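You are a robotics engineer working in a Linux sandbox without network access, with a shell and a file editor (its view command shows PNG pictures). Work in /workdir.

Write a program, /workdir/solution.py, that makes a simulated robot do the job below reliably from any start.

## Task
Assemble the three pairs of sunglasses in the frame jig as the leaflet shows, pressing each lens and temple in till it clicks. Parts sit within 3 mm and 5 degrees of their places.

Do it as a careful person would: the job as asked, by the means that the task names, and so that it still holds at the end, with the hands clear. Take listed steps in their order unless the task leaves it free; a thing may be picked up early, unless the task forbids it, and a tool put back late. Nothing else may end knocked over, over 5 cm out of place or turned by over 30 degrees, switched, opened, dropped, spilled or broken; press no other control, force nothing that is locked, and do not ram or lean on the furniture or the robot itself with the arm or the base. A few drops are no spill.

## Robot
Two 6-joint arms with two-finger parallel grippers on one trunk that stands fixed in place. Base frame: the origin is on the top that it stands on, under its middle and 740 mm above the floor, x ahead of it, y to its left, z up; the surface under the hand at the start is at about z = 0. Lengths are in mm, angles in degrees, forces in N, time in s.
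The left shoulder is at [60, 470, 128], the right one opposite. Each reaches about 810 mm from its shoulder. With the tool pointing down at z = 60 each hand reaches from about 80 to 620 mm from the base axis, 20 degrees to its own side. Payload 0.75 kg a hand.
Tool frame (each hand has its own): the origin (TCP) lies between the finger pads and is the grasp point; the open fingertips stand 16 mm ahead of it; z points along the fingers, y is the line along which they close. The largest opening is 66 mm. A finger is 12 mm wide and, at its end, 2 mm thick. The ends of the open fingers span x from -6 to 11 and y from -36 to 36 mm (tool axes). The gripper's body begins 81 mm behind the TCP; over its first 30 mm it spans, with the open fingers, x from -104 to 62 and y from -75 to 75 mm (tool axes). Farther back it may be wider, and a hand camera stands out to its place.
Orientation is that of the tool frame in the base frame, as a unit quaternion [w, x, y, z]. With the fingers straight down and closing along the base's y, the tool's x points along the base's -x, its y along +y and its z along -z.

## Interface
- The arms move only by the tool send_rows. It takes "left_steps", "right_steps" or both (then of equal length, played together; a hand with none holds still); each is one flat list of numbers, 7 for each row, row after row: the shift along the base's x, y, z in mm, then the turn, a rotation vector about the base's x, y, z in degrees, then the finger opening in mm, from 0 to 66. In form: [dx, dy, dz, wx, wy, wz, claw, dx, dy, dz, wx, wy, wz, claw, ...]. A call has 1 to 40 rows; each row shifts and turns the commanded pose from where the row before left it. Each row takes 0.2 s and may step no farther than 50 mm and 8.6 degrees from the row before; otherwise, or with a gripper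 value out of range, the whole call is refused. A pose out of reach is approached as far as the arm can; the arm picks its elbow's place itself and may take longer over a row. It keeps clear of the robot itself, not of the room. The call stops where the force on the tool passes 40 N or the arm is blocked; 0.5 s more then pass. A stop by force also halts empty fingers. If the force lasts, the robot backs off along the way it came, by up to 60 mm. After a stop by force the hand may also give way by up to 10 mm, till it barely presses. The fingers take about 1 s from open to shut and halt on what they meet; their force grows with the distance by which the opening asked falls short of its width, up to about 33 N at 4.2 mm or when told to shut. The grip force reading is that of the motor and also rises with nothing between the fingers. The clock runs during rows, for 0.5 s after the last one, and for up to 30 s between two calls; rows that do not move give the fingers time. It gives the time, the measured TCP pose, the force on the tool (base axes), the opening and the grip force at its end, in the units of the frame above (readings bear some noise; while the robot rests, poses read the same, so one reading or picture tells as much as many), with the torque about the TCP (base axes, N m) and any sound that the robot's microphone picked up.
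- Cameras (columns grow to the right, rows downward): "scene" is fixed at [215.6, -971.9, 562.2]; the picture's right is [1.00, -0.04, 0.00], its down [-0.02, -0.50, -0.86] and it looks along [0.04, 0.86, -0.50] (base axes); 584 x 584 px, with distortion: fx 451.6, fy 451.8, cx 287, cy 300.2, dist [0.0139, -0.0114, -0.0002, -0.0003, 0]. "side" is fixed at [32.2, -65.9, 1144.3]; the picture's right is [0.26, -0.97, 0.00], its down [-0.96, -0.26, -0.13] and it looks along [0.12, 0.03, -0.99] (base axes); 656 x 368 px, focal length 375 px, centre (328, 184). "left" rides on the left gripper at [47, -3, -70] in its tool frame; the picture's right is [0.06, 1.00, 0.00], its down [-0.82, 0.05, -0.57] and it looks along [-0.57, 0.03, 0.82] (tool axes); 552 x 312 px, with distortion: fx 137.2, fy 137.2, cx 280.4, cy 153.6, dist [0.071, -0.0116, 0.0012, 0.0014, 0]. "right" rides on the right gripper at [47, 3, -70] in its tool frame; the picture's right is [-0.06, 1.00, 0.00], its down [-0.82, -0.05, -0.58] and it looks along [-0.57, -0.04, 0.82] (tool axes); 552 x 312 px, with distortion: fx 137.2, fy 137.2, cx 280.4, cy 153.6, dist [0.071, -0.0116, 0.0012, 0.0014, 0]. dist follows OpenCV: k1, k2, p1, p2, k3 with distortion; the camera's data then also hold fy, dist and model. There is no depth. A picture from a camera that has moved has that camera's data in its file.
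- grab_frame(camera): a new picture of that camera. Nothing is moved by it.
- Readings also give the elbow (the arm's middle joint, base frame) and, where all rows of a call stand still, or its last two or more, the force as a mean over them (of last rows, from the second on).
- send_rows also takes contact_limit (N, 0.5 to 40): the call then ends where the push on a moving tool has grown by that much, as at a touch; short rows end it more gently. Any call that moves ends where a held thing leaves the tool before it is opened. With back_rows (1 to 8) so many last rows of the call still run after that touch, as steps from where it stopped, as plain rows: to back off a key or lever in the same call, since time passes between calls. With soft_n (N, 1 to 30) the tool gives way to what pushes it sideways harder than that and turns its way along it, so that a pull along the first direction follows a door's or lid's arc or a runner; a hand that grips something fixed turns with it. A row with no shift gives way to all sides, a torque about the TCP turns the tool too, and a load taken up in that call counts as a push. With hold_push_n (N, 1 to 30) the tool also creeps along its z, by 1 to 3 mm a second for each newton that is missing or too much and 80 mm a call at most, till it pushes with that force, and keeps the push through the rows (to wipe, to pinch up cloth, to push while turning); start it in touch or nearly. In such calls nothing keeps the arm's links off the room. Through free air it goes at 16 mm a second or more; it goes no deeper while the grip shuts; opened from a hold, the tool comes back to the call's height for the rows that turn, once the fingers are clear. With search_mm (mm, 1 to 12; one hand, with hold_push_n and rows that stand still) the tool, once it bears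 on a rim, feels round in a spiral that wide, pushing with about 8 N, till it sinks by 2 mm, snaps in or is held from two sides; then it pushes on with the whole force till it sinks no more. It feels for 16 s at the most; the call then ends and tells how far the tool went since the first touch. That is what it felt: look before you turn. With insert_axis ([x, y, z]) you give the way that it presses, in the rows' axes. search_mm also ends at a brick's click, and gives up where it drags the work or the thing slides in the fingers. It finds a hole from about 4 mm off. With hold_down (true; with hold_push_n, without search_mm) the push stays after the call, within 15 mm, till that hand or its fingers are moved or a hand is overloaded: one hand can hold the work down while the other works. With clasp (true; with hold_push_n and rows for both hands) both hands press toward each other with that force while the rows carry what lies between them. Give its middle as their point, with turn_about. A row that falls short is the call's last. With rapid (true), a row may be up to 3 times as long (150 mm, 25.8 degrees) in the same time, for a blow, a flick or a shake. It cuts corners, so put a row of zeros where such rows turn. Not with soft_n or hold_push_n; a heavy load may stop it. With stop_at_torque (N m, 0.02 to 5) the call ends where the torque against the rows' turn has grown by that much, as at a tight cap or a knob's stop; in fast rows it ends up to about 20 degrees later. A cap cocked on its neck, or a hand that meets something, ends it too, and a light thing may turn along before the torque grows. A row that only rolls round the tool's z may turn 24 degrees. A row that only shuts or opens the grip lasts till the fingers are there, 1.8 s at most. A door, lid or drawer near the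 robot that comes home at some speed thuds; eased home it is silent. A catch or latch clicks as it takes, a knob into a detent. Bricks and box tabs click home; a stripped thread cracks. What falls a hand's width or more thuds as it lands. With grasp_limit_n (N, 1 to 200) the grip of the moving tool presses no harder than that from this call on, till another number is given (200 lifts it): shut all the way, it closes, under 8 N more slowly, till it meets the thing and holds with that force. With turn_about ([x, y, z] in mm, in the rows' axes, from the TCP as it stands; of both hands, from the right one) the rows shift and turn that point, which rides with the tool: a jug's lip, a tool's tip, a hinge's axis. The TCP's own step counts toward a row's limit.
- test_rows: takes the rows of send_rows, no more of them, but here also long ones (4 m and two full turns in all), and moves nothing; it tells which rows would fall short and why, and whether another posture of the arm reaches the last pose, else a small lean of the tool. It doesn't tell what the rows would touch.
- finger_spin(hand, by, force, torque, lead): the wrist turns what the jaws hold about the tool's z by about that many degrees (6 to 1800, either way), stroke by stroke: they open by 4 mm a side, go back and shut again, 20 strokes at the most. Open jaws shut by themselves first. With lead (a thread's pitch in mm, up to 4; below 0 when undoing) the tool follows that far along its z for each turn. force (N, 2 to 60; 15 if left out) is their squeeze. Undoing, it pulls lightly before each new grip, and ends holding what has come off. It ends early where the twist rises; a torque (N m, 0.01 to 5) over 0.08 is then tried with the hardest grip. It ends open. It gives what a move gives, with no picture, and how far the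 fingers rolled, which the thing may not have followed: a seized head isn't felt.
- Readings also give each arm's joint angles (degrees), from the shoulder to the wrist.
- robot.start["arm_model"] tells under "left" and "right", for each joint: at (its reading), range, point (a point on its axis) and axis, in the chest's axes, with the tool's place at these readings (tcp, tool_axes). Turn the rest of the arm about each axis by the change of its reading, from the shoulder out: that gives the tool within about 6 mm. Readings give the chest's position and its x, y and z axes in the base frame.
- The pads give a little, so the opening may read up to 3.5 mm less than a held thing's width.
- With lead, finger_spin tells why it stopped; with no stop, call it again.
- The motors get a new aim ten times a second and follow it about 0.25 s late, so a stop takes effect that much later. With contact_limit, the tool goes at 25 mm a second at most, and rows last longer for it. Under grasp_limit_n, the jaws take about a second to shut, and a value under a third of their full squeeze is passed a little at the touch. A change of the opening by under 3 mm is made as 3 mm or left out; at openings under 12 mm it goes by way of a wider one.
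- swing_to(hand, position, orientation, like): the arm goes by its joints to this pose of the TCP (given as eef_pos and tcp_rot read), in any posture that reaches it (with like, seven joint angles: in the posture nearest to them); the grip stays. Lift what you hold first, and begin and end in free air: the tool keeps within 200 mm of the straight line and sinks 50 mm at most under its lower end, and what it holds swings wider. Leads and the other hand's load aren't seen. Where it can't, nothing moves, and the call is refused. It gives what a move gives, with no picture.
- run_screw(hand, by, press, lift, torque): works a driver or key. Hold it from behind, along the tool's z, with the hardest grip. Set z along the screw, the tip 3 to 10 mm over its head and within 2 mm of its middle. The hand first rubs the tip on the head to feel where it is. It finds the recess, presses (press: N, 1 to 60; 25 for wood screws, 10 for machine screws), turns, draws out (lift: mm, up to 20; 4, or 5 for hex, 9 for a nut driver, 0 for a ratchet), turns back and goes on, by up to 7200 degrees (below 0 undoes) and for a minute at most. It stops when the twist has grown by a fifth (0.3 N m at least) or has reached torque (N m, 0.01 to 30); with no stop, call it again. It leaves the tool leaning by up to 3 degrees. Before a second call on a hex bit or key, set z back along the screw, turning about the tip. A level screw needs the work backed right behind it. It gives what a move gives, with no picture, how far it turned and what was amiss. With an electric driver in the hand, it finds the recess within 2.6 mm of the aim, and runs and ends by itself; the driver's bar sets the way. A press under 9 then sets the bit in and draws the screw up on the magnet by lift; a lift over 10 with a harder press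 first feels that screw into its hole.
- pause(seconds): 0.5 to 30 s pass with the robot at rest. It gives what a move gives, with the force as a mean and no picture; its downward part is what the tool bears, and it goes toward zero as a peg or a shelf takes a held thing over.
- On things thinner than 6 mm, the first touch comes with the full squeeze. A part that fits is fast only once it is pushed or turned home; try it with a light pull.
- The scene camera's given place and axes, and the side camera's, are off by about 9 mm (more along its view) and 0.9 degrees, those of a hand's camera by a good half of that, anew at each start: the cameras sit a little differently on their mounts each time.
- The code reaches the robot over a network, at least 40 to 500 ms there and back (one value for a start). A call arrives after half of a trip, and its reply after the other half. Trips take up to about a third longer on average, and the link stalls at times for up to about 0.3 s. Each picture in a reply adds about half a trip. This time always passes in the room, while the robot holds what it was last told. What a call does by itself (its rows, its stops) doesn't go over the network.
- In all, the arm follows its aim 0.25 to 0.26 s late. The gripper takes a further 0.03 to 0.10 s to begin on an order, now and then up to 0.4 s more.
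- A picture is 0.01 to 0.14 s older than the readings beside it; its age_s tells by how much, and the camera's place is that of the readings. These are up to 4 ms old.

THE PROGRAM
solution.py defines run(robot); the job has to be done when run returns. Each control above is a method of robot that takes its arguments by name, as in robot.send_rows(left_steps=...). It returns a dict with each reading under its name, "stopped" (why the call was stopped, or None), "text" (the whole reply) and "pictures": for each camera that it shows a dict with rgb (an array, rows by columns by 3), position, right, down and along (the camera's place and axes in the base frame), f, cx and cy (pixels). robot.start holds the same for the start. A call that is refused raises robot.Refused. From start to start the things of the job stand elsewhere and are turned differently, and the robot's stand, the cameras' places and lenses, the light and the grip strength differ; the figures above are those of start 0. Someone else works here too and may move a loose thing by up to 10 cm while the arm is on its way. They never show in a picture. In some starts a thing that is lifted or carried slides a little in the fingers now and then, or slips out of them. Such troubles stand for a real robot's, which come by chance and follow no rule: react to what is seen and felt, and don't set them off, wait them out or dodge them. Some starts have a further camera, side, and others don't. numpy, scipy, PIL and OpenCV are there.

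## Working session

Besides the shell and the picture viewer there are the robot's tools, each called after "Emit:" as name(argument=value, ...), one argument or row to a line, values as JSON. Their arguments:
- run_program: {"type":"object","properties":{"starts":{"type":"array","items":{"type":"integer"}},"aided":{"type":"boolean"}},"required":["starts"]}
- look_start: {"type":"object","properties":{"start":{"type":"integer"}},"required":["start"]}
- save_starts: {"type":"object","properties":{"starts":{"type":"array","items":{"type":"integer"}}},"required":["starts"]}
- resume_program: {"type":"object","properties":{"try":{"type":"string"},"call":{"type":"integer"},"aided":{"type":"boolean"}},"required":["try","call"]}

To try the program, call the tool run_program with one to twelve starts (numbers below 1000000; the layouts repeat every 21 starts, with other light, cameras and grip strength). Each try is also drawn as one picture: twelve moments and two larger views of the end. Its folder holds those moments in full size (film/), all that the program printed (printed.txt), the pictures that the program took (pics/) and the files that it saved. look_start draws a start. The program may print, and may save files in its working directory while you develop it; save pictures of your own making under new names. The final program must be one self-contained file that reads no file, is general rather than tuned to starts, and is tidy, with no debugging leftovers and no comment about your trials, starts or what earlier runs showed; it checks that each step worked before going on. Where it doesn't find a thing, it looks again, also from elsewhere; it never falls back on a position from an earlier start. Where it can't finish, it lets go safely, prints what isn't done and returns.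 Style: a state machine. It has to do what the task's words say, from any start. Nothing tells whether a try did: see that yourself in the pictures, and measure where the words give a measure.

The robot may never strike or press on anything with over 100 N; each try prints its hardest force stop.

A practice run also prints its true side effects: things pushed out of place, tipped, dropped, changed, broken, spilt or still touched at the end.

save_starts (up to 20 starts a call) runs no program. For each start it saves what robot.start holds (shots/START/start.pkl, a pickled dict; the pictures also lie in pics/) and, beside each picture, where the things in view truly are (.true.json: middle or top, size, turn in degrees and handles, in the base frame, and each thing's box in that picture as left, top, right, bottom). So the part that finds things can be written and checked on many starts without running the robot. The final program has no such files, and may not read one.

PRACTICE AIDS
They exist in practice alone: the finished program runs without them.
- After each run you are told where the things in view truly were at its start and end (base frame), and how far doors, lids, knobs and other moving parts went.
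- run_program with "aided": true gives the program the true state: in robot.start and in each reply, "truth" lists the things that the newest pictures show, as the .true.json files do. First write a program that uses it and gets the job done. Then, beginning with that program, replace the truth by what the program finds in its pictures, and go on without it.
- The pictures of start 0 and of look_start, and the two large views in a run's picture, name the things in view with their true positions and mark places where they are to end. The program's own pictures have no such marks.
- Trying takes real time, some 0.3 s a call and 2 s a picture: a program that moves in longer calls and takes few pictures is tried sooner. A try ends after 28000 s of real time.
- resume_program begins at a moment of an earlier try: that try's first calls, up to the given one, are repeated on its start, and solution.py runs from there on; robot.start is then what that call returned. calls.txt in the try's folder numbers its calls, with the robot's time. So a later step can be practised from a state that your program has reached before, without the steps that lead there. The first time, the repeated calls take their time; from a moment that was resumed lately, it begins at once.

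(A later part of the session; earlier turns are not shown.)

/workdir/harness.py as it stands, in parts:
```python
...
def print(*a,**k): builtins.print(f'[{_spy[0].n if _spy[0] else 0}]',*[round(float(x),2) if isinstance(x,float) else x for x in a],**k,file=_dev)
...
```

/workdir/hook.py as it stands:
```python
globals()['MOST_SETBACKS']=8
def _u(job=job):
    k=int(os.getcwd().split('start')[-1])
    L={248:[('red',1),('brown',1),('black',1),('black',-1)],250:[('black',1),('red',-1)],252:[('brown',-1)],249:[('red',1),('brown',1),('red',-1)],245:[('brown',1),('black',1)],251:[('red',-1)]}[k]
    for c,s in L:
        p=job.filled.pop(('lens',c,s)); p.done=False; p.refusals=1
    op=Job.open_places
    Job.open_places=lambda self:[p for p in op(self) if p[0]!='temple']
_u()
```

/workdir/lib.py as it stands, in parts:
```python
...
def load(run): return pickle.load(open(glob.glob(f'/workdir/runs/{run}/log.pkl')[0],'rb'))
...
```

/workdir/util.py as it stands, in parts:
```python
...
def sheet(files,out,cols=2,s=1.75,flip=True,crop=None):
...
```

```bash
cd /workdir; ls runs/067_start319 runs/067_start318 runs/067_start318/film; head -c 2500 runs/067_start319/calls.txt; echo; cat rng.sh
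```

```text
runs/067_start318:
calls.txt
film
film.png
pics
printed.txt
solution.py

runs/067_start318/film:
00_0s.png
01_49s.png
02_128s.png
03_205s.png
04_355s.png
05_547s.png
06_885s.png
07_1101s.png
08_1360s.png
09_1686s.png
10_2089s.png
11_2504s.png

runs/067_start319:
calls.txt
film
film.png
pics
printed.txt
solution.py
1 0.9 s swing_to
2 1.9 s swing_to
3 3.2 s send_rows
4 4.2 s swing_to
5 4.4 s grab_frame
6 6.9 s send_rows
7 8.1 s swing_to
8 9.0 s swing_to
9 9.3 s grab_frame
10 11.0 s send_rows
11 12.1 s swing_to
12 13.1 s swing_to
13 13.3 s grab_frame
14 15.1 s send_rows
15 16.3 s swing_to
16 17.2 s swing_to
17 17.5 s grab_frame
18 19.4 s send_rows
19 20.5 s swing_to
20 21.5 s swing_to
21 21.7 s grab_frame
22 23.4 s send_rows
23 24.5 s swing_to
24 25.5 s swing_to
25 25.7 s grab_frame
26 27.3 s send_rows
27 28.4 s swing_to
28 29.4 s swing_to
29 29.6 s grab_frame
30 31.2 s send_rows
31 32.4 s swing_to
32 33.3 s swing_to
33 33.6 s grab_frame
34 35.3 s send_rows
35 36.5 s swing_to
36 37.4 s swing_to
37 37.6 s grab_frame
38 39.3 s send_rows
39 40.5 s swing_to
40 41.4 s swing_to
41 41.6 s grab_frame
42 43.2 s send_rows
43 44.3 s swing_to
44 45.3 s swing_to
45 45.5 s grab_frame
46 47.3 s send_rows
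47 48.4 s swing_to
48 49.4 s swing_to
49 49.6 s grab_frame
50 51.2 s send_rows
51 52.4 s swing_to
52 53.3 s swing_to
53 53.5 s grab_frame
54 55.1 s send_rows
55 56.2 s swing_to
56 57.2 s swing_to
57 57.4 s grab_frame
58 59.1 s send_rows
59 60.3 s swing_to
60 61.2 s swing_to
61 61.4 s grab_frame
62 63.1 s send_rows
63 64.2 s swing_to
64 65.2 s swing_to
65 65.4 s grab_frame
66 67.0 s send_rows
67 68.1 s swing_to
68 69.1 s swing_to
69 69.3 s grab_frame
70 71.0 s send_rows
71 72.1 s swing_to
72 73.1 s swing_to
73 73.3 s grab_frame
74 75.0 s send_rows
75 76.2 s swing_to
76 77.1 s swing_to
77 77.3 s grab_frame
78 79.2 s send_rows
79 79.4 s grab_frame
80 80.9 s send_rows
81 82.1 s swing_to
82 83.0 s swing_to
83 83.2 s grab_frame
84 84.9 s send_rows
85 86.0 s swing_to
86 87.0 s swing_to
87 87.2 s grab_frame
88 89.0 s send_rows
89 90.1 s swing_to
90 91.0 s swing_to
91 91.3 s grab_frame
92 93.0 s send_rows
93 94.2 s swing_to
94 95.1 s swing_to
95 95.3 s grab_frame
96 97.1 s send_rows
97 98.3 s swing_to
98 99.2 s swing_to
99 99.5 s grab_frame
100 101.3 s send_rows
101 102.4 s swing_to
102 103.3 s swing_to
103 103.6 s grab_frame
104 105.3 s send_rows
105 106.4 s swing_to
106 107.4 s swing_to
107 107.6 s grab_frame
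108 109.4 s send_rows
109 110.5 s swing_to
110 111.5 s swing_to
111 111.7 s grab_frame
112 113.5 s send_rows
113 114.6 s swing_to
114 115.5 s swing_to
115 115.7 s grab_frame
116 117.7 s send_rows
117 118.7 s swing_to
118 119.7 s swing_to
119 119.9 s grab_frame
120 121.6 s send_rows
121 122.7 s swing_to
122 123.7 s swing_to
123 123.9 s grab_frame
124 125.9 s send_rows
125 126.9 s swing_
rng () 
{ 
    awk -F'[][]' -v a=$2 -v b=$3 '$2>=a && $2<=b' runs/$1/dev.txt | grep -vE "\] (CHOOSE|PLAN) " | cut -c1-${4:-200}
}
ov () 
{ 
    grep -E "   for |inspect|instead|known|spotted|INJECT|SEARCH|SETBACK|DONE" runs/$1/dev.txt | awk -F'[][]' -v a=$2 -v b=$3 '$2>=a && $2<=b' | sed 's/ cost.*//; s/ \[[0-9, ]*\] / /; s/  */ /g' | cut -c1-120
}
```

```bash
cd /workdir; echo "globals()['MOST_SETBACKS']=8" > hook.py; cat p_run.py | head -120; cat mk.py
```

```text
import glob
def snapshot(robot,obj):
    n=LOG[-1]['n'] if LOG else robot.n; a=obj.room.arms
    pickle.dump(dict(n=n,obj=to_plain(obj)),open(f'snap_{n}.pkl','wb'))
    builtins.print(n,robot.t,*a[0].reply['left_eef_pos'],*a[1].reply['right_eef_pos'],file=open('snaps.txt','a'))
def find_snap(robot):
    k=os.getcwd().split('_')[-1]; best=None
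    for f in sorted(glob.glob(f'/workdir/runs/*_{k}/snaps.txt')):
        for l in open(f):
            v=list(map(float,l.split())); d=abs(v[1]-robot.start['t'])/3+norm(np.array(v[2:])-(list(robot.start['left_eef_pos'])+list(robot.start['right_eef_pos'])))
            if best is None or d<=best[0]: best=d,f.replace('snaps.txt',f'snap_{int(v[0])}.pkl')
    return best
def run(robot):
  robot=Spy(robot)
  try:
    if robot.start.get('t',0)<1: job=Job(robot); state=job.prepare
    else:
        d,f=find_snap(robot)
        if os.path.exists('/workdir/snap.txt'): f=open('/workdir/snap.txt').read().strip()
        s=pickle.load(open(f,'rb')); robot.n=s['n']; job=from_plain(s['obj'],robot); print('resume',f,d); state=job.choose
        for p in job.room.parts: p.set_side(p.side)
        for (kind,c,side),p in job.filled.items():
            if kind=='lens': F=job.filled['front',c,0]; F.model=Model(F.model.pieces+[p.model.pieces[0]+[0,side*EYE_CENTRE,LENS_SEAT]])
        for a in job.room.arms: a.note(robot.start)
    if os.path.exists('/workdir/hook.py'): exec(open('/workdir/hook.py').read(),globals(),dict(job=job,robot=robot))
    (globals().get('EXPERIMENT') or job.run)(state)
    builtins.print('filled',len(job.filled),'setbacks',len(job.setbacks),'t',robot.t)
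  except Exception: print(traceback.format_exc()); builtins.print('CRASH')
  finally: dump()
def _peek(self):
    if not self.robot.truth: return ''
    n=self.move.arm.look().n; T={t['name']:t for t in self.robot.truth}; _,c,s=self.place
    try: l=T[f"{LENS_COLOURS[c]} {['','left','right'][s]}-hand lens"]; f=T[c+' sunglass front']
    except KeyError: return 'unseen'
    return f"TRUE {c} {s} shot {n} off {np.round(np.subtract(l['centre'],f['centre'])-[-0.8,34.6*s,0],1).tolist()} tilt {l['tilt']} yaw {l['yaw']+90}"
Job.peek=_peek
"""mk.py: dev build of solution.py; 'final' = sources only, dev lines stripped"""
import sys,glob,re
src='\n\n'.join(open(f).read() for f in sorted(glob.glob('/workdir/src/*.py')))
if sys.argv[1:]==['final']:
    src=''.join(l for l in src.splitlines(True) if not l.rstrip().endswith('# dev')); src=re.sub(r'\n{4,}','\n\n\n',src)
else:
    for f in ['harness.py','p_plain.py']+(sys.argv[1:] or ['p_run.py']): src+='\n\n'+open('/workdir/'+f).read()
compile(src,'solution.py','exec'); open('/workdir/solution.py','w').write(src)
```

View /workdir/runs/067_start318/film.png

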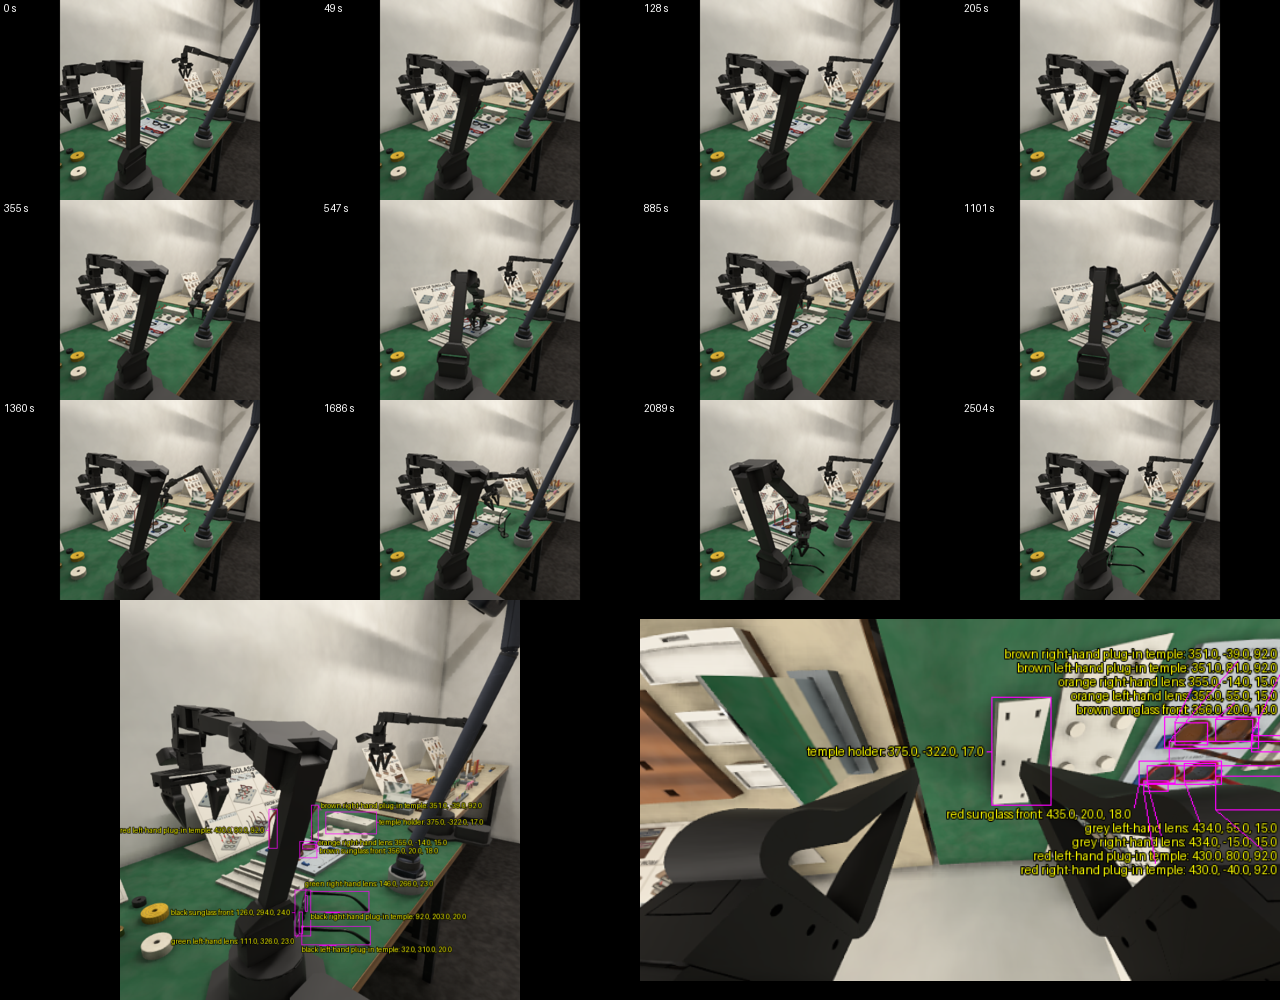

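View /workdir/runs/067_start312/film.png

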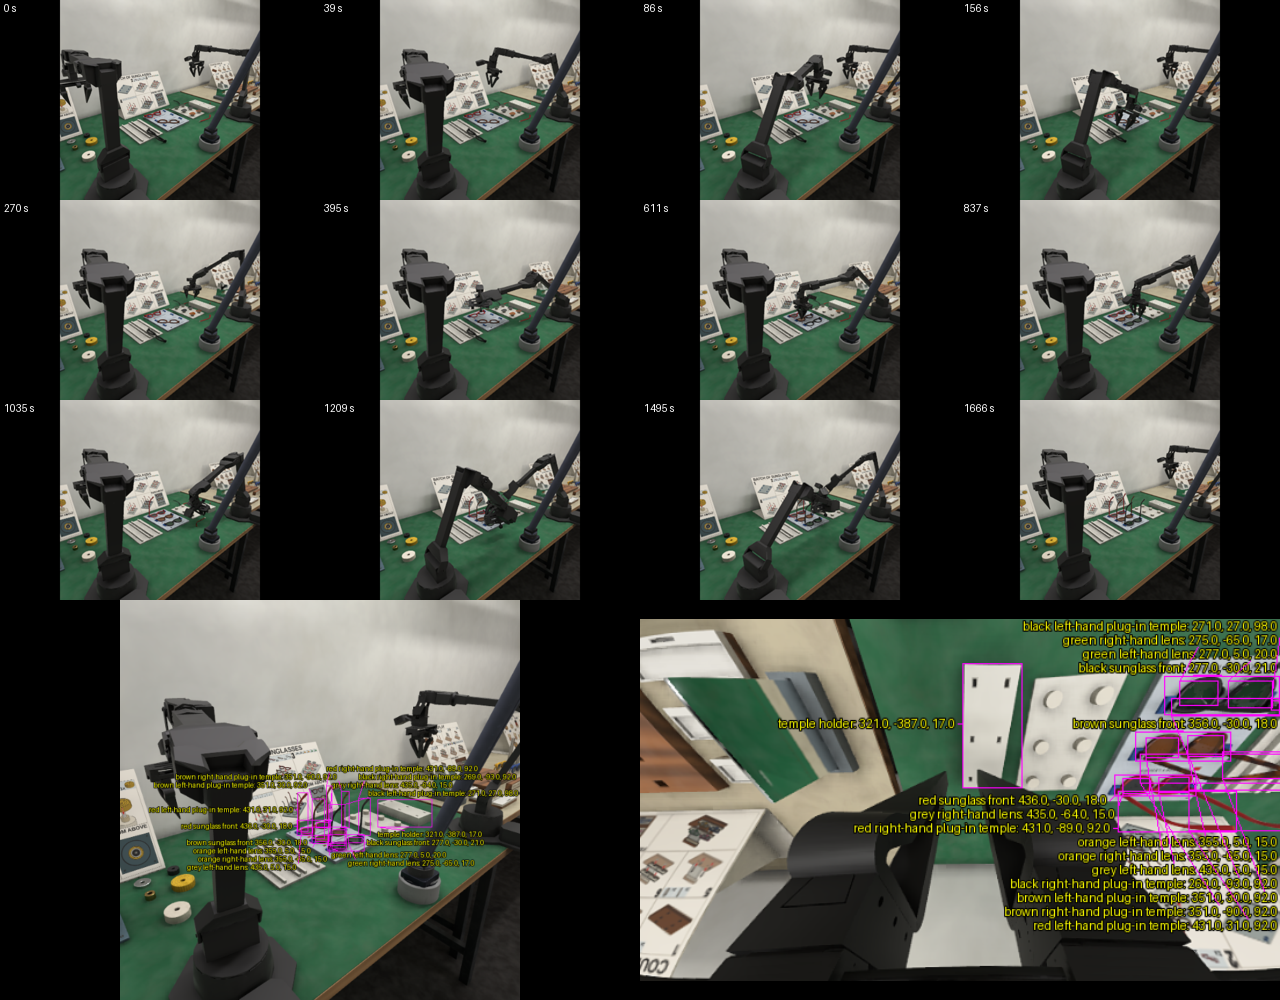

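```bash
cd /workdir; ls runs/067_start318/pics | wc -l; ls runs/067_start318/pics | tail -8; cat runs/067_start318/pics/$(ls runs/067_start318/pics | grep json | tail -1); echo; grep -c grab_frame runs/067_start318/calls.txt; cat lib.py; cat runs/067_start318/printed.txt | cut -c1-900
```

```text
702
971_left.json
971_left.png
987_right.json
987_right.png
995_right.json
995_right.png
996_left.json
996_left.png
{"position": [152.5, -26.1, 128.8], "right": [0.0989, 0.9942, -0.0432], "down": [0.1885, 0.0238, 0.9818], "along": [0.9771, -0.1052, -0.1851], "f": 137.2, "cx": 280.4, "cy": 153.6, "fy": 137.2, "dist": [0.071, -0.0116, 0.0012, 0.0014, 0], "model": "radial", "age_s": 0.09}
347
import os,glob,pickle,time
os.environ.setdefault('OMP_NUM_THREADS','1'); os.environ.setdefault('OPENBLAS_NUM_THREADS','1')
_here=os.environ.get('SRC','/workdir/src')
for _f in sorted(glob.glob(_here+'/*.py')): exec(compile(open(_f).read(),_f,'exec'))
np.set_printoptions(precision=2,suppress=True,linewidth=200)
cv2.setNumThreads(1)
def load(run): return pickle.load(open(glob.glob(f'/workdir/runs/{run}/log.pkl')[0],'rb'))
def draw(shot,items,s=3,crop=None,gamma=0.8):
    """items: (pieces,pose) or points"""
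    im=cv2.resize((255*(shot.rgb[...,::-1]/255)**gamma).astype(np.uint8),None,fx=s,fy=s,interpolation=cv2.INTER_CUBIC)
    C=[(0,255,255),(255,0,255),(255,255,0),(0,128,255),(255,255,255)]; allp=[]
    for k,it in enumerate(items):
        P=silhouette(shot,it[0],it[1],2.0)[0] if isinstance(it,tuple) else np.reshape(it,(-1,3))
        uv=(shot.pixels(P)+0.5)*s-0.5; allp.append(uv)
        for u in uv:
            if np.abs(u).max()<1e4: cv2.circle(im,(int(u[0]*16),int(u[1]*16)),12,C[k%5],-1,cv2.LINE_AA,4)
    if crop:
        c=np.median(allp[0],0) if crop[0]<0 else None; w,h=abs(crop[0])*s,crop[1]*s
        if c is None: c=(allp[0].min(0)+allp[0].max(0))/2
        im=cv2.getRectSubPix(im,(int(w),int(h)),(float(np.round(c[0])),float(np.round(c[1]))))
    return im
from util import sheet,plot
def unpack(d):
    s=Shot.__new__(Shot); s.surface=None; s.__dict__.update(d); s.rgb=s.rgb.astype(np.float32); return s
def shots(run):
    out=[]
    for e in load(run):
        if e['kind']=='shot': s=unpack(e['shot']); s.side=e['side']; s.truth=e['truth']; s.n=e['n']; out.append(s)
    return out
def ortho(shot,T,xs,ys,res=.15,gamma=.8,grid=10):
    """view of plane z=0 of frame T; x to the right, y up"""
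    X,Y=np.meshgrid(np.arange(*xs,res),np.arange(ys[1],ys[0],-res)); P=carry(T,np.dstack([X,Y,0*X]))
    im=cv2.remap(shot.rgb,shot.pixels(P).astype(np.float32),None,cv2.INTER_CUBIC)
    im=np.ascontiguousarray((255*(np.clip(im[...,::-1],0,255)/255)**gamma).astype(np.uint8))
    if grid:
        for x in np.arange(np.ceil(xs[0]/grid)*grid,xs[1],grid):
            for y in np.arange(np.ceil(ys[0]/grid)*grid,ys[1],grid):
                cv2.circle(im,(int((x-xs[0])/res),int((ys[1]-y)/res)),3 if x==0 or y==0 else 1,(0,255,255),-1)
    return im
def mounts(run): e=load(run)[-1]; return dict(left=e['mounts'][0],right=e['mounts'][1]),e['T']
class Spy: pass
exec(open('/workdir/p_plain.py').read())
import traceback
def snap(run,k=-1):
    f=sorted(glob.glob(f'/workdir/runs/{run}/snap_*.pkl'),key=lambda f:int(f.split('_')[-1][:-4]))[k]
    return from_plain(pickle.load(open(f,'rb'))['obj'],None)

def shot_at(run,n):
    d=pickle.load(open(glob.glob(f'/workdir/runs/{run}/shot_{n}.pkl')[0],'rb')); s=unpack(d['shot']); s.side=d['side']; s.truth=d['truth']; return s
def shot_ids(run): return sorted(int(f.split('_')[-1][:-4]) for f in glob.glob(f'/workdir/runs/{run}/shot_*.pkl'))
def label(im,t): return cv2.putText(np.ascontiguousarray(im),str(t),(5,22),0,.7,(0,255,255),2)
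def show(ims,cols=2,out='v/a.png'):
    if os.path.exists(out): os.remove(out)
    sheet(ims,out,cols,1,False)
def pic(s,k=1.4,g=.75): return cv2.resize((255*(s.rgb[...,::-1]/255)**g).astype(np.uint8),None,fx=k,fy=k,interpolation=cv2.INTER_CUBIC)
def snap_at(run,n):
    fs=sorted(int(f.split('_')[-1][:-4]) for f in glob.glob(f'/workdir/runs/{run}/snap_*.pkl')); job=snap(run,max(i for i,k in enumerate(fs) if k<=n))
    for p in job.room.parts: p.set_side(p.side)
    return job
Not done: the black pair's right temple.
Setbacks on the way: a temple has slipped from the fingers; the right arm was stopped on its way (stopped in row 23 (right hand): the force on the tool passed its limit at 52 N (the readings are from after the stop); the commanded pose is now the measured one); the left arm was stopped on its way (stopped in row 20 (left hand): the force on the tool passed its limit at 52 N (the readings are from after the stop); the commanded pose is now the measured one); the left arm was stopped on its way (stopped in row 2 (left hand): the force on the tool passed its limit at 49 N (the readings are from after the stop); the commanded pose is now the measured one); the left arm was stopped on its way (stopped in row 2 (left hand): the force on the tool passed its limit at 50 N (the readings are from after the stop); the commanded pose is now the measured one); the left arm was stopped on its way (sto
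```

```bash
cd /workdir; cat src/h_handling.py src/i_planning.py
```

```text
# ---------------------------------------------------------------- looking closely

def survey(room, arm, swing):
    """Pictures of the arm's side of the workplace from above."""
    shots, arm.claw = [], OPEN
    for k, y in enumerate((40, 180, 320) if arm.sign > 0 else (-80, -210, -340, -470)):
        for x in (-110, 110)[::(-1) ** k]:
            q = first_reached(arm, [arm.viewpoint((x, y, 0), 280, -arm.sign * (90 - swing), tilt) for tilt in range(0, 50, 10)])
            if q is not None:
                room.go(arm, q)
                shots.append(arm.look())
    return shots


def sights(room, arm, points, distance, count):
    """Joints for some free views of points, from directions well apart."""
    middle, floor, gauge = points.mean(0), room.relief(), room.gauge(arm)
    along = heading(np.linalg.svd((points - middle)[:, :2], full_matrices=False)[2][0])
    camera, options = arm.foresee(np.eye(4)), []
    for yaw, tilt, farther in itertools.product((90, 60, 120, -90, -60, -120), (-25, 0, 20, 38, 52), (1, 1.35, 1.8)):
        tool = arm.viewpoint(middle, distance * farther, along + yaw, tilt)
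        q = arm.joints(tool)
        if q is None:
            continue
        camera.pose = tool @ arm.camera
        rays = points + np.linspace(0.12, 0.9, 10)[:, None, None] * (camera.pose[:3, 3] - points)
        shown = np.mean(camera.shows(points) & (rays[..., 2] > floor(rays)).all(0))
        if shown > 0.5 and gauge(arm.body(q)).min() > 16:
            options.append((q, unit(camera.pose[:3, 3] - middle), 3 * shown - 2 * farther))
    chosen = []
    while options and len(chosen) < count:
        last = chosen[-1][0] if chosen else arm.q
        worth = [value - effort(last, q) / 300 + 2 * min([norm(way - other[1]) for other in chosen] + [0.8 if chosen else 0.5 * way[2]])
                 for q, way, value in options]
        chosen.append(options.pop(int(np.argmax(worth))))
    return [q for q, _, _ in chosen]


def close_ups(room, arms, points, distance, count):
    """Pictures of some points by the first arm that has several views of them."""
    for arm in arms:
        room.park(arm.other)
        arm.claw, shots = OPEN, []
        for q in sights(room, arm, points, distance, count):
            room.go(arm, q)
            shots.append(arm.look())
        if len(shots) > 1:
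            break
    return shots


def held_within(tool, pose, spreads):
    """Prior for the pose of a held part, from its spreads about the pads in the tool's axes."""
    axes, lever = tool[:3, :3], pose[:3, 3] - carry(tool, PADS)
    steps = np.block([[axes, np.radians(np.cross(axes.T, lever)).T], [np.zeros((3, 3)), axes]]) * spreads
    return np.linalg.inv(steps @ steps.T)


def measure_load(room, arm, settled):
    """Measures how a part sits between the fingers. Once settled, it is taken to have slid only if that shows clearly."""
    shot, part = arm.look(), arm.load
    shots, pose = without([shot], [other for other in room.parts if other is not part]), shot.tool @ inverse(arm.grip)
    found = fit_part(part, shots, pose, held_within(shot.tool, pose, [2, 0.6, 2, 2, 4, 2]), (6, 4, 2, 1, 0.7))
    still = fit_part(part, shots, pose, held_within(shot.tool, pose, [0.2, 0.1, 0.2, 0.2, 0.4, 0.2]), (1.5, 1, 0.7))
    print('   in hand', shot.n, found.score, still.score, found.count, arm.opening, difference(inverse(shot.tool) @ found.pose, inverse(arm.grip)))  # dev
    part.quality = max(found.score, still.score)
    if still.score > found.score - 0.1 * (settled or part.kind == "lens"):
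        found = still
    arm.grip, part.pose = inverse(found.pose) @ shot.tool, found.pose
    return shot


def register(room, shot, front):
    """The small step from the jig's frame to that of the arm that took a picture of a seated front."""
    shot, = without([shot], [part for part in room.parts if part.kind == "temple" or not part.done], 2)
    shot.free &= 1 - shot.cover(SEATS, np.eye(4), 1)
    found = fit_part(front, [shot], front.pose, information(1.5, 1.5, 1.2, 0.3, 0.3, 0.3))
    print('   front', shot.n, found.score, found.count, difference(found.pose, front.pose))  # dev
    if found.score < 0.5:
        front.known, front.looks = False, 0
        raise Setback("the front is not seen in its seat")
    return found.pose @ inverse(front.pose)


def measure_plug(room, arm, front, watched):
    """Measures how the arm holds a temple, with both cameras if it is watched; gives the step to the arm's frame."""
    temple, shots = arm.load, [arm.look()]
    temple.pose = arm.pose @ inverse(arm.grip)
    step = register(room, shots[0], front)
    if watched:
        shot = arm.other.look()
        shot.free &= 1 - shot.cover(fingers(arm.opening), arm.pose, 3)
        shot.pose = step @ inverse(register(room, shot, front)) @ shot.pose
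        shots.append(shot)
    stem = Model(temple.model.pieces[2:])
    found = fit(lambda at, reach: [group for shot in shots for group in stem.observe(shot, at, reach)],
                temple.pose, held_within(arm.pose, temple.pose, [1.5, 0.6, 1.5, 1, 2.5, 1]), (4, 2.5, 1.5, 1, 0.7))
    print('   plug', found.score, found.count, difference(found.pose, temple.pose), inverse(found.pose)[:3, :3] @ (shots[-1].pose[:3, 3] - found.pose[:3, 3]))  # dev
    if found.score < 0.75:
        raise Setback("a temple does not sit in the fingers as it should")
    arm.grip, temple.pose = inverse(found.pose) @ arm.pose, found.pose
    temple.leftness += 3 * leftness(temple, shots[1:])
    return step
# ---------------------------------------------------------------- planning how to take a part and where to put it

PADS = np.array([PAD_MIDDLE, 0, FINGERTIP])
TIPPED = -110.0
EASE = np.array([14, 14, 22, 14, 14, 14])


def pinch(point, yaw, tilt, shallow=False):
    """Tool pose with the fingertips' lowest corners level with a point, and beside it the pads or, if shallow, those corners."""
    corner = shift(np.clip(tilt / 7, -4.2, 4.2) * shallow, 0, 5 * abs(np.sin(np.radians(tilt))))
    return shift(*point) @ rz(yaw) @ corner @ DOWN @ ry(-tilt) @ shift(*-PADS)


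def temple_grip(side, face, height, slant, depth=1.8):
    """Tool pose in a temple's frame: across its width from one face, pointing by the slant towards its plug."""
    below, point, above = [[np.interp(height + step, TEMPLE[:, 2], TEMPLE[:, k]) for k in range(3)] for step in (-4, 0, 4)]
    bend = heading(np.subtract(above, below)[::-2])
    return shift(*np.multiply(point, (1, -side, 1))) @ ry(bend) @ rz(-90 * face) @ ry(-90) @ pinch((0, 0, -depth), 0, -slant)


class Grip:
    """A way to take a part. Both tool poses are in the part's frame: as the part is taken, and as it is then held."""

    def __init__(self, held, width, spare, cost, taking=None):
        self.held, self.width, self.opening, self.cost = held, width, width + spare, cost
        self.taking = held if taking is None else taking


def rolled(pose, held, lean):
    """A grip on a lying temple with the fingers level, or leaning; the temple rolls into line as they shut."""
    tool = pose @ held
    axis, pads = unit(np.cross(tool[:3, 1], pose[:3, 1])), carry(tool, PADS)
    roll = lean - np.degrees(np.arctan(tool[2, 1] / np.cross(axis, tool[:3, 1])[2]))
    return inverse(pose) @ nudged(shift(*pads), np.r_[0, 0, 0, roll * axis]) @ shift(*-pads) @ tool


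def by_faces(held):
    """The grip on a temple that stood on its edge, hook down, instead of lying flat."""
    pads = carry(held, PADS)
    return shift(*pads) @ rz(90 * np.sign(held[1, 2])) @ shift(*-pads) @ held


def resting(part, grip):
    """The pose in which a held part is laid down; a temple held by its faces is left to topple."""
    if part.kind != "temple":
        return np.eye(4)
    if abs(grip[0, 2]) > abs(grip[1, 2]):
        return lying(part.side, WORKING_FACE) @ rz(-50) @ ry(13)
    return lying(part.side, -np.sign(grip[1, 2]))


def lens_pinch(side, angle):
    """Middle, direction, width and cost of a grip across a lens."""
    outline = carry(rz(-angle), lens_pieces(side)[0])
    across = outline[np.abs(outline[:, 1]) < 6, 0]
    return carry(rz(angle), ((across.min() + across.max()) / 2, 0, -0.5)), angle, np.ptp(across), 2 * (angle != 0) + (angle % 90 != 0)


def grips(part, purpose):
    """Ways to take a part for a purpose, the better ones first."""
    found = []
    if part.kind == "temple":
        choices = [(35, 29, 42), (30, 23, 36), (0,)] if purpose != "set aside" else [(55, 75, 35, 95, 20, 115, 132), (0, 22, -22, 42, -42), (0, 11, -11, 20, -20)]
        for (i, height), (j, slant), (_, lean) in itertools.product(*map(enumerate, choices)):
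            held = temple_grip(part.side, part.face, height, slant)
            width, cost = 2 * np.interp(height, *TEMPLE[:, 2:4].T) - 1.3, 0.4 * (i + j) + abs(lean) / 4
            found += [Grip(held, width, spare, cost + 1.5 * (spare < 12), rolled(part.pose, held, lean)) for spare in (16, 9)]
    else:
        pinches = [lens_pinch(part.side, angle) for angle in ((0,) if purpose == "assemble" else (0, 90, 25, -25, 55, -55))]
        if part.kind == "front":
            walls = [(point + [0, EYE_CENTRE], heading(way)) for point, way in zip(eye_ring(3.3), eye_ring(1) - eye_ring(0))]
            pinches = [((-0.4, eye * EYE_CENTRE, 0), 0, 46.0, 0) for eye in (1, -1)]
            pinches += [((x, eye * y, 0), eye * normal, 6.0, 3) for (x, y), normal in walls[:28:2] if 22 < y < 52 for eye in (1, -1)]
        tilts = (-34, -28) if purpose == "turn over" else (0, 12, -12, 24, -24, 34, -34)
        for (point, normal, width, cost), yaw, tilt, spare in itertools.product(pinches, (90, -90), tilts, (12, 7)):
            slanting_view = max(tilt, 0) / 4 if part.kind == "lens" and purpose == "assemble" else 0
            found.append(Grip(pinch(point, normal + yaw, tilt, part.kind == "lens"), width, spare,
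                              cost + abs(tilt) / 15 + 0.3 * (tilt < 0) + 1.5 * (spare < 12) + slanting_view))
    return sorted(found, key=lambda grip: grip.cost)


def backed(tool, distance):
    """The tool drawn up by a distance, keeping the middle between its fingers."""
    across = tool[:3, 1]
    return shift(*distance * unit([0, 0, 1] - across[2] * across)) @ tool


def access(arm, tool, grip, gauge, loose=()):
    """How the hand fares on its way down to a pose: a cost, infinite if it cannot get there, and loose parts in its way."""
    poses = [backed(tool, distance) for distance in (2.5, 12, 30)]
    joints = [arm.joints(pose) for pose in [tool, *poses]]
    if any(q is None for q in joints):
        return np.inf, []
    tips = np.concatenate([carry(pose, finger_skin(grip.opening)) for pose in poses]
                          + [carry(poses[0], finger_skin(opening)) for opening in ((grip.opening + grip.width) / 2, grip.width)])
    bulk = np.concatenate([arm.bulk(q) for q in joints[1::2]])
    clearance = min(gauge(tips).min(), gauge(bulk).min() - 9)
    if clearance < 0.3:
        return np.inf, []
    gaps = [min(cKDTree(tips - [0, 0, 2]).query(part.points)[0].min() - PART_RADIUS, cKDTree(bulk).query(part.points)[0].min() - 14)
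            if norm(part.middle - tool[:3, 3]) < 220 else FAR for part in loose]
    strained = np.maximum(EASE - np.minimum(joints - JOINT_LOW, JOINT_HIGH - joints).min(0), 0).sum() / 7
    cost = strained + 1.5 * max(2.4 - clearance, 0) + sum(max(3 - gap, 0) + 6 * (gap < 0.7) for gap in gaps)
    return cost, [part for part, gap in zip(loose, gaps) if gap < 0.7]


def lying_over(points, parts, reach, rise):
    """The parts that come within reach of some points as seen from above, and there lie higher by more than a rise."""
    gaps = [part.points[:, None] - points for part in parts]
    return [part for part, gap in zip(parts, gaps) if np.any(norm(gap[..., :2]) < reach)
            and np.median(gap[..., 2][norm(gap[..., :2]) < reach]) > rise]


class Move:
    """A way to take a part: by which arm and grip, what for, and which parts have to go first."""

    def __init__(self, part, arm, grip, purpose, blockers):
        self.part, self.arm, self.grip, self.purpose, self.blockers = part, arm, grip, purpose, blockers


def best_move(room, part, purpose, goal=None, host=None):
    """The cheapest way to take a part in order to "assemble" it at a goal, to "turn over" or to "set aside"; or None."""
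    others, best, least = [other for other in room.loose if other is not part], None, np.inf
    weighing = lying_over(part.points, others, 6, 1.2)
    if goal is not None:
        weighing += lying_over(carry(goal, part.spine), others, 13, -FAR)
    ground = min(carry(part.pose, np.concatenate(part.model.pieces))[:, 2].min(), 0) - 1.5
    arms = room.arms[1:] if part.kind == "temple" and purpose == "assemble" else room.arms
    gauges = [room.gauge(arm, [*room.loose, arm.other, host], ground) for arm in arms]
    for grip, (arm, gauge) in itertools.product(grips(part, purpose), zip(arms, gauges)):
        cost, blockers = grip.cost, weighing
        for tool in [part.pose @ grip.taking] + ([] if goal is None else [goal @ grip.held]):
            if cost < least:
                more, beside = access(arm, tool, grip, gauge, others)
                cost, blockers = cost + more, blockers + beside
        if cost < least:
            best, least = Move(part, arm, grip, purpose, blockers), cost
            best.cost = cost  # dev
    return best


def first_move(room, move):
    """The move itself if nothing is in its way, or else one that sets aside what is."""
    waiting = [move.part]
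    while True:
        clearing = (best_move(room, part, "set aside") for part in move.blockers if part not in waiting)
        before = next(filter(None, clearing), None)
        if before is None:
            return move
        move = before
        waiting.append(move.part)


def way_up(room, arm):
    """Poses by which a load comes free: straight up, or if something overhangs it, up a little and then out."""
    gauge, start = room.gauge(arm, [*room.loose, arm.other], -FAR), arm.pose
    for length, height, angle in itertools.product((0, 30, 60), (30, 20, 10), range(0, 360, 30)):
        slide = shift(*length * rz(angle)[:3, 0])
        poses = [raised(start, height), slide @ raised(start, height), slide @ raised(start, 45)]
        joints = [arm.joints(pose) for pose in [poses[0], *between(*poses[:2], 4), poses[2]]]
        gaps = [0 if q is None else gauge(arm.body(q)).min() for q in joints]
        if min(gaps) > 2 and gaps[-1] > (12 if length else 6):
            return poses if length else [raised(start, 30)]
    return [raised(start, 30)]


def free_place(room, arm, rest):
    """A bare place on the mat where the arm can lay its load in some pose, and where it can be taken for the assembly."""
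    part, right = copy.copy(arm.load), room.arms[1]
    taker, own = arm if part.kind == "front" else right, Grip(arm.grip, arm.opening, 10, 0)
    lowest = min(carry(rest, np.r_[np.concatenate(part.model.pieces), carry(arm.grip, finger_skin(own.opening))])[:, 2].min(),
                 carry(rest @ arm.grip, HAND_SKIN)[:, 2].min() - 10)
    beside, gauges = room.gauge(arm, [arm.other], -FAR), {each: room.gauge(each, [each.other]) for each in room.arms}
    places = []
    for x, y, yaw in itertools.product(range(-240, 150, 20), range(-500, 400, 25), range(0, 360, 30)):
        pose = shift(x, y, -lowest) @ rz(yaw) @ rest
        points = carry(pose, part.spine[::3])
        room_around = beside(points).min() if (points[:, 1] > WORKPLACE[1][0] + 15).all() else 0
        if room_around > 12:
            places.append((norm(np.array([x + 150, y - 150 * taker.sign])) / 100 - min(room_around, 28) / 4, pose))
    best = np.inf, None
    for cost, pose in sorted(places, key=lambda place: place[0]):
        if cost > best[0]:
            break
        part.pose = pose
        cost += access(arm, pose @ arm.grip, own, gauges[arm])[0]
        if part.kind == "temple" and cost < best[0]:
            grip = grips(part, "assemble")[0]
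            cost += access(taker, pose @ grip.taking, grip, gauges[taker])[0]
        if cost < best[0]:
            best = cost, pose
    if best[1] is None:
        raise Setback("there is no room to lay a part down")
    return best[1]


def meeting(room, giver):
    """Where the other arm can take over an upright temple from its other face: the temple's pose and that grip."""
    temple, taker, options = giver.load, giver.other, []
    grip = temple_grip(temple.side, np.sign(giver.grip[1, 2]), carry(giver.grip, PADS)[2] + 42, 30, 5)
    gauges = [room.gauge(arm, [arm.other]) for arm in (giver, taker)]
    for x, y, z, yaw in itertools.product(range(-200, 1, 50), (-60, 0, 60), range(50, 260, 50), range(0, 360, 20)):
        pose = shift(x, y, z) @ rz(yaw)
        joints = [giver.joints(pose @ giver.grip), taker.joints(pose @ grip), taker.joints(pose @ grip @ shift(z=-50))]
        if all(q is not None for q in joints):
            ease = min(np.minimum(q - JOINT_LOW, JOINT_HIGH - q).min() for q in joints)
            options.append((min(ease, 22) - (z + x) / 25, pose, joints))
    for _, pose, joints in sorted(options, key=lambda option: -option[0]):
        if min(gauge(arm.body(q)).min() for gauge, arm, q in zip(gauges, (giver, taker), joints)) > 25:
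            return pose, grip
    raise Setback("there is no room to hand a temple over")


def watch_point(room, arm, mouth):
    """Joints with which the arm's camera sees a socket across the other camera's line of sight; None if there are none."""
    holder, point = arm.other, mouth[:3, 3] + [0, 0, 5]
    lowest = cKDTree(holder.body(holder.reach(raised(mouth @ holder.grip, -PLUG_LENGTH))))
    gauge, sight = room.gauge(arm), room.gauge(holder, [arm])
    options = itertools.product(range(115, 260, 15), (55, 45, 65, 35), range(-60, 31, 10), (0, 20, -20))
    for distance, tilt, yaw, lean in sorted(options, key=lambda o: o[0] / np.cos(np.radians(o[2])) ** 2 + abs(o[1] - 55) + abs(o[3])):
        tool = nudged(shift(*point), [0, 0, 0, *lean * arm.viewpoint(point, distance, yaw, tilt)[:3, 2]]) @ shift(*-point)
        tool = tool @ arm.viewpoint(point, distance, yaw, tilt)
        q = arm.joints(tool)
        if q is not None and sight(np.linspace(point, (tool @ arm.camera)[:3, 3], 24)[5:]).min() > 7:
            body = arm.body(q)
            if gauge(body).min() > 14 and lowest.query(body)[0].min() > 20:
                return q
```

```bash
cd /workdir; cat > t104.py <<'E'
import sys,glob,json,os,numpy as np
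run,a,b=sys.argv[1],int(sys.argv[2]),int(sys.argv[3])
T={int(l.split()[0]):float(l.split()[1]) for l in open(f'runs/{run}/calls.txt') if l.split()[0].isdigit()}
for f in sorted(glob.glob(f'runs/{run}/pics/*.json'),key=lambda f:int(os.path.basename(f).split('_')[0])):
    n=int(os.path.basename(f).split('_')[0])
    if a<=n<=b:
        j=json.load(open(f)); print(os.path.basename(f)[:-5],T.get(n),j['position'],np.round(j['along'],1).tolist())
E
python t104.py 067_start318 900 1500 | head -90; tail -3 runs/067_start318/calls.txt
```

```text
906_right 1529.2 [171.7, -161.9, 127.1] [0.1, 0.1, -1.0]
911_right 1534.1 [172.8, -162.8, 126.9] [0.1, 0.1, -1.0]
913_right 1535.5 [358.7, -139.2, 98.0] [0.1, 1.0, -0.0]
920_right 1542.7 [356.6, -139.4, 72.0] [0.1, 1.0, -0.0]
921_left 1543.7 [221.3, -19.7, 77.4] [1.0, -0.1, 0.2]
942_right 1566.2 [445.0, -408.3, 131.2] [-0.2, -0.1, -1.0]
951_right 1576.3 [444.8, -409.1, 132.0] [-0.2, -0.1, -1.0]
954_right 1580.0 [276.6, -143.1, 79.1] [0.0, 1.0, 0.2]
961_right 1586.4 [277.0, -142.8, 53.7] [0.0, 1.0, 0.2]
962_left 1586.6 [152.7, -25.4, 132.1] [1.0, -0.1, -0.2]
965_right 1589.7 [266.5, -143.8, 75.3] [0.1, 1.0, 0.2]
970_right 1595.0 [267.3, -143.9, 55.7] [0.1, 1.0, 0.2]
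971_left 1596.0 [152.3, -25.4, 130.7] [1.0, -0.1, -0.2]
987_right 1623.0 [263.9, -143.0, 75.4] [0.2, 1.0, 0.2]
995_right 1641.8 [263.8, -142.9, 55.8] [0.1, 1.0, 0.2]
996_left 1648.1 [152.5, -26.1, 128.8] [1.0, -0.1, -0.2]
1012_right 1699.2 [269.1, -144.1, 75.6] [0.1, 1.0, 0.2]
1020_right 1721.7 [266.6, -143.2, 54.6] [0.1, 1.0, 0.2]
1021_left 1732.0 [152.4, -26.2, 127.3] [1.0, -0.1, -0.2]
1047_right 1759.9 [295.5, -44.4, 118.4] [-0.5, 0.2, -0.8]
1049_right 1762.1 [215.1, -18.2, 90.8] [0.9, -0.2, -0.3]
1051_right 1778.0 [198.4, -59.9, 71.4] [1.0, 0.3, -0.0]
1053_right 1784.8 [216.0, -56.7, 88.5] [0.9, 0.3, -0.3]
1055_right 1786.9 [149.1, -8.0, 80.4] [0.9, 0.2, -0.3]
1057_right 1793.2 [229.9, 6.8, 119.6] [-0.5, -0.1, -0.8]
1059_right 1801.7 [271.9, -53.0, 76.7] [-0.6, 0.7, -0.3]
1062_right 1806.8 [151.4, 30.0, 77.8] [0.9, -0.3, -0.3]
1064_right 1809.0 [106.4, 4.6, 157.4] [0.5, 0.4, -0.8]
1068_right 1813.1 [173.2, 62.0, 85.8] [-0.7, -0.6, -0.3]
1074_right 1819.6 [135.3, -79.6, 69.0] [-0.2, 1.0, -0.1]
1076_right 1824.5 [172.5, 61.6, 88.1] [-0.7, -0.6, -0.3]
1079_right 1831.0 [108.3, 4.2, 156.5] [0.5, 0.4, -0.8]
1081_right 1833.3 [127.4, -36.4, 152.6] [0.0, -0.2, -1.0]
1083_right 1835.1 [229.9, -74.4, 269.5] [0.4, 0.4, -0.8]
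1085_right 1837.3 [424.2, -116.7, 261.5] [0.5, 0.5, -0.7]
1087_right 1870.4 [447.7, -208.9, 269.6] [0.4, 0.4, -0.8]
1089_right 1874.3 [229.6, -206.0, 269.6] [0.4, 0.4, -0.8]
1091_right 1876.8 [228.4, -338.9, 270.2] [0.4, 0.4, -0.8]
1093_right 1878.6 [451.2, -336.1, 270.9] [0.4, 0.4, -0.8]
1095_right 1880.8 [448.5, -471.2, 274.5] [0.4, 0.4, -0.8]
1097_right 1882.7 [227.0, -470.4, 273.6] [0.4, 0.4, -0.8]
1101_left 1887.0 [230.6, 79.5, 278.1] [0.4, -0.4, -0.8]
1103_left 1889.2 [392.3, 159.7, 251.1] [0.5, -0.6, -0.6]
1105_left 1890.9 [446.0, 224.2, 278.5] [0.4, -0.4, -0.8]
1107_left 1894.8 [228.2, 220.3, 280.0] [0.4, -0.4, -0.8]
1109_left 1896.6 [227.6, 360.9, 281.3] [0.4, -0.4, -0.8]
1111_left 1898.4 [446.3, 364.8, 276.6] [0.4, -0.4, -0.8]
1114_left 1900.8 [179.4, 349.4, 172.0] [0.2, 0.0, -1.0]
1116_left 1902.6 [260.3, 348.6, 102.4] [-1.0, -0.1, -0.0]
1118_left 1904.8 [223.6, 295.0, 132.9] [-0.9, 0.4, -0.3]
1120_left 1922.8 [170.8, 322.1, 167.1] [0.2, -0.0, -1.0]
1124_right 1928.8 [257.4, -73.6, 270.4] [-0.3, 0.5, -0.8]
1126_right 1930.7 [477.3, -211.3, 272.6] [-0.3, 0.5, -0.8]
1128_right 1943.7 [257.9, -206.5, 271.8] [-0.3, 0.5, -0.8]
1130_right 1949.3 [256.4, -337.1, 273.4] [-0.3, 0.5, -0.8]
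1132_right 1951.5 [478.4, -339.1, 270.9] [-0.3, 0.5, -0.8]
1134_right 1953.5 [476.4, -472.5, 270.3] [-0.3, 0.5, -0.8]
1136_right 1966.1 [259.2, -471.0, 274.8] [-0.3, 0.5, -0.8]
1140_left 1972.7 [261.0, 85.6, 277.6] [-0.3, -0.5, -0.8]
1142_left 1975.0 [482.5, 226.0, 277.4] [-0.3, -0.5, -0.8]
1144_left 1976.6 [261.7, 223.2, 277.4] [-0.3, -0.5, -0.8]
1146_left 1978.8 [259.6, 362.9, 279.8] [-0.3, -0.5, -0.8]
1148_left 1980.6 [481.6, 365.8, 278.6] [-0.3, -0.5, -0.8]
1153_right 1986.8 [218.3, -62.5, 269.6] [0.6, 0.2, -0.8]
1155_right 1990.4 [353.9, -95.5, 245.9] [0.8, 0.2, -0.5]
1157_right 1994.5 [439.7, -196.6, 268.6] [0.6, 0.1, -0.8]
1159_right 1996.7 [219.6, -193.4, 270.5] [0.6, 0.2, -0.8]
1161_right 1998.4 [220.8, -324.0, 271.5] [0.6, 0.1, -0.8]
1163_right 2000.7 [441.2, -327.8, 268.5] [0.6, 0.1, -0.8]
1165_right 2002.5 [438.7, -458.1, 269.8] [0.6, 0.1, -0.8]
1167_right 2004.7 [219.1, -458.0, 272.8] [0.6, 0.1, -0.8]
1171_left 2040.6 [216.5, 66.9, 279.3] [0.6, -0.1, -0.8]
1173_left 2042.7 [350.7, 99.6, 248.9] [0.8, -0.2, -0.6]
1175_left 2044.3 [435.6, 209.7, 279.7] [0.6, -0.1, -0.8]
1177_left 2046.5 [218.2, 206.5, 277.9] [0.5, -0.1, -0.8]
1179_left 2048.3 [216.2, 346.8, 279.7] [0.6, -0.1, -0.8]
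1181_left 2050.7 [433.8, 349.3, 278.6] [0.6, -0.2, -0.8]
1183_left 2052.6 [145.7, 243.5, 132.8] [0.2, 0.0, -1.0]
1185_left 2054.8 [61.5, 255.1, 126.8] [0.8, -0.0, -0.6]
1187_left 2057.3 [23.1, 211.9, 82.5] [0.9, 0.4, -0.0]
1189_left 2061.2 [14.5, 260.9, 84.5] [1.0, -0.1, -0.1]
1191_left 2063.2 [171.4, 353.7, 124.0] [0.5, -0.2, -0.8]
1193_left 2064.8 [280.5, 354.3, 72.4] [-1.0, -0.1, -0.0]
1195_left 2067.0 [245.7, 318.1, 150.9] [-0.8, 0.3, -0.6]
1197_left 2069.0 [263.0, 354.0, 93.1] [-1.0, -0.1, -0.3]
1199_left 2071.2 [204.1, 404.9, 202.2] [0.2, -0.1, -1.0]
1203_right 2095.4 [244.9, -77.8, 270.6] [0.1, 0.6, -0.8]
1206_right 2104.3 [464.1, -177.1, 243.1] [0.1, 0.8, -0.6]
1208_right 2109.1 [462.4, -213.2, 270.4] [0.1, 0.6, -0.8]
1210_right 2122.6 [242.7, -209.6, 272.6] [0.1, 0.6, -0.8]
1465 2501.1 s swing_to
1466 2503.6 s send_rows
1467 2504.4 s swing_toException ignored on flushing sys.stdout:
BrokenPipeError: [Errno 32] Broken pipe
```

```bash
cd /workdir; cat > t105.py <<'E'
import sys,glob,os,cv2,numpy as np
from util import sheet
run=sys.argv[1]; k=float(sys.argv[2]); cols=int(sys.argv[3]); crop=[int(v) for v in sys.argv[4].split(',')]; ims=[]
for n in sys.argv[5:]:
    f=glob.glob(f'runs/{run}/pics/{int(n):03d}_*.png')[0]; im=cv2.imread(f)[crop[1]:crop[3],crop[0]:crop[2]]
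    im=cv2.resize((255*(im/255)**.75).astype(np.uint8),None,fx=k,fy=k,interpolation=cv2.INTER_CUBIC)
    ims.append(cv2.putText(im,os.path.basename(f)[:-4],(5,22),0,.7,(0,255,255),2))
if os.path.exists('v/a.png'): os.remove('v/a.png')
sheet(ims,'v/a.png',cols,1,False)
E
python t105.py 067_start318 1.7 3 130,20,430,260 954 961 962 965 970 971 987 995 996 1012 1020 1021; sed -n 960,1050p runs/067_start318/calls.txt | awk '{printf "%s:%s%s ", $1,$2,substr($4,1,2)}'
```

```text
960:1586.3se 961:1586.4gr 962:1586.6gr 963:1587.7se 964:1588.7se 965:1589.7se 966:1590.8se 967:1591.8se 968:1592.8se 969:1594.0se 970:1595.0se 971:1596.0se 972:1597.0se 973:1598.5se 974:1599.7se 975:1600.9se 976:1602.2se 977:1603.7se 978:1604.6se 979:1606.2se 980:1608.7se 981:1609.9se 982:1611.1se 983:1616.4se 984:1617.3sw 985:1618.4sw 986:1622.9se 987:1623.0gr 988:1630.2se 989:1630.3gr 990:1632.3se 991:1632.4gr 992:1633.7se 993:1633.9gr 994:1641.7se 995:1641.8gr 996:1648.1se 997:1648.3gr 998:1651.0se 999:1651.1gr 1000:1660.0se 1001:1667.2se 1002:1667.3gr 1003:1677.4se 1004:1677.5gr 1005:1686.5se 1006:1688.9se 1007:1689.0gr 1008:1694.7se 1009:1695.9se 1010:1697.1se 1011:1698.2sw 1012:1699.2se 1013:1699.4gr 1014:1705.0se 1015:1705.1gr 1016:1714.1se 1017:1717.3se 1018:1717.4gr 1019:1721.6se 1020:1721.7gr 1021:1732.0se 1022:1732.1gr 1023:1734.0se 1024:1734.2gr 1025:1735.7se 1026:1735.8gr 1027:1737.9se 1028:1738.0gr 1029:1739.7se 1030:1739.8gr 1031:1741.9se 1032:1742.1gr 1033:1743.8se 1034:1743.9gr 1035:1745.8se 1036:1746.0gr 1037:1748.3se 1038:1749.1sw 1039:1752.2se 1040:1752.3gr 1041:1754.2se 1042:1754.3gr 1043:1755.8se 1044:1756.0gr 1045:1758.1se 1046:1758.2gr 1047:1759.9se 1048:1760.0gr 1049:1762.1se 1050:1762.2gr 
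```

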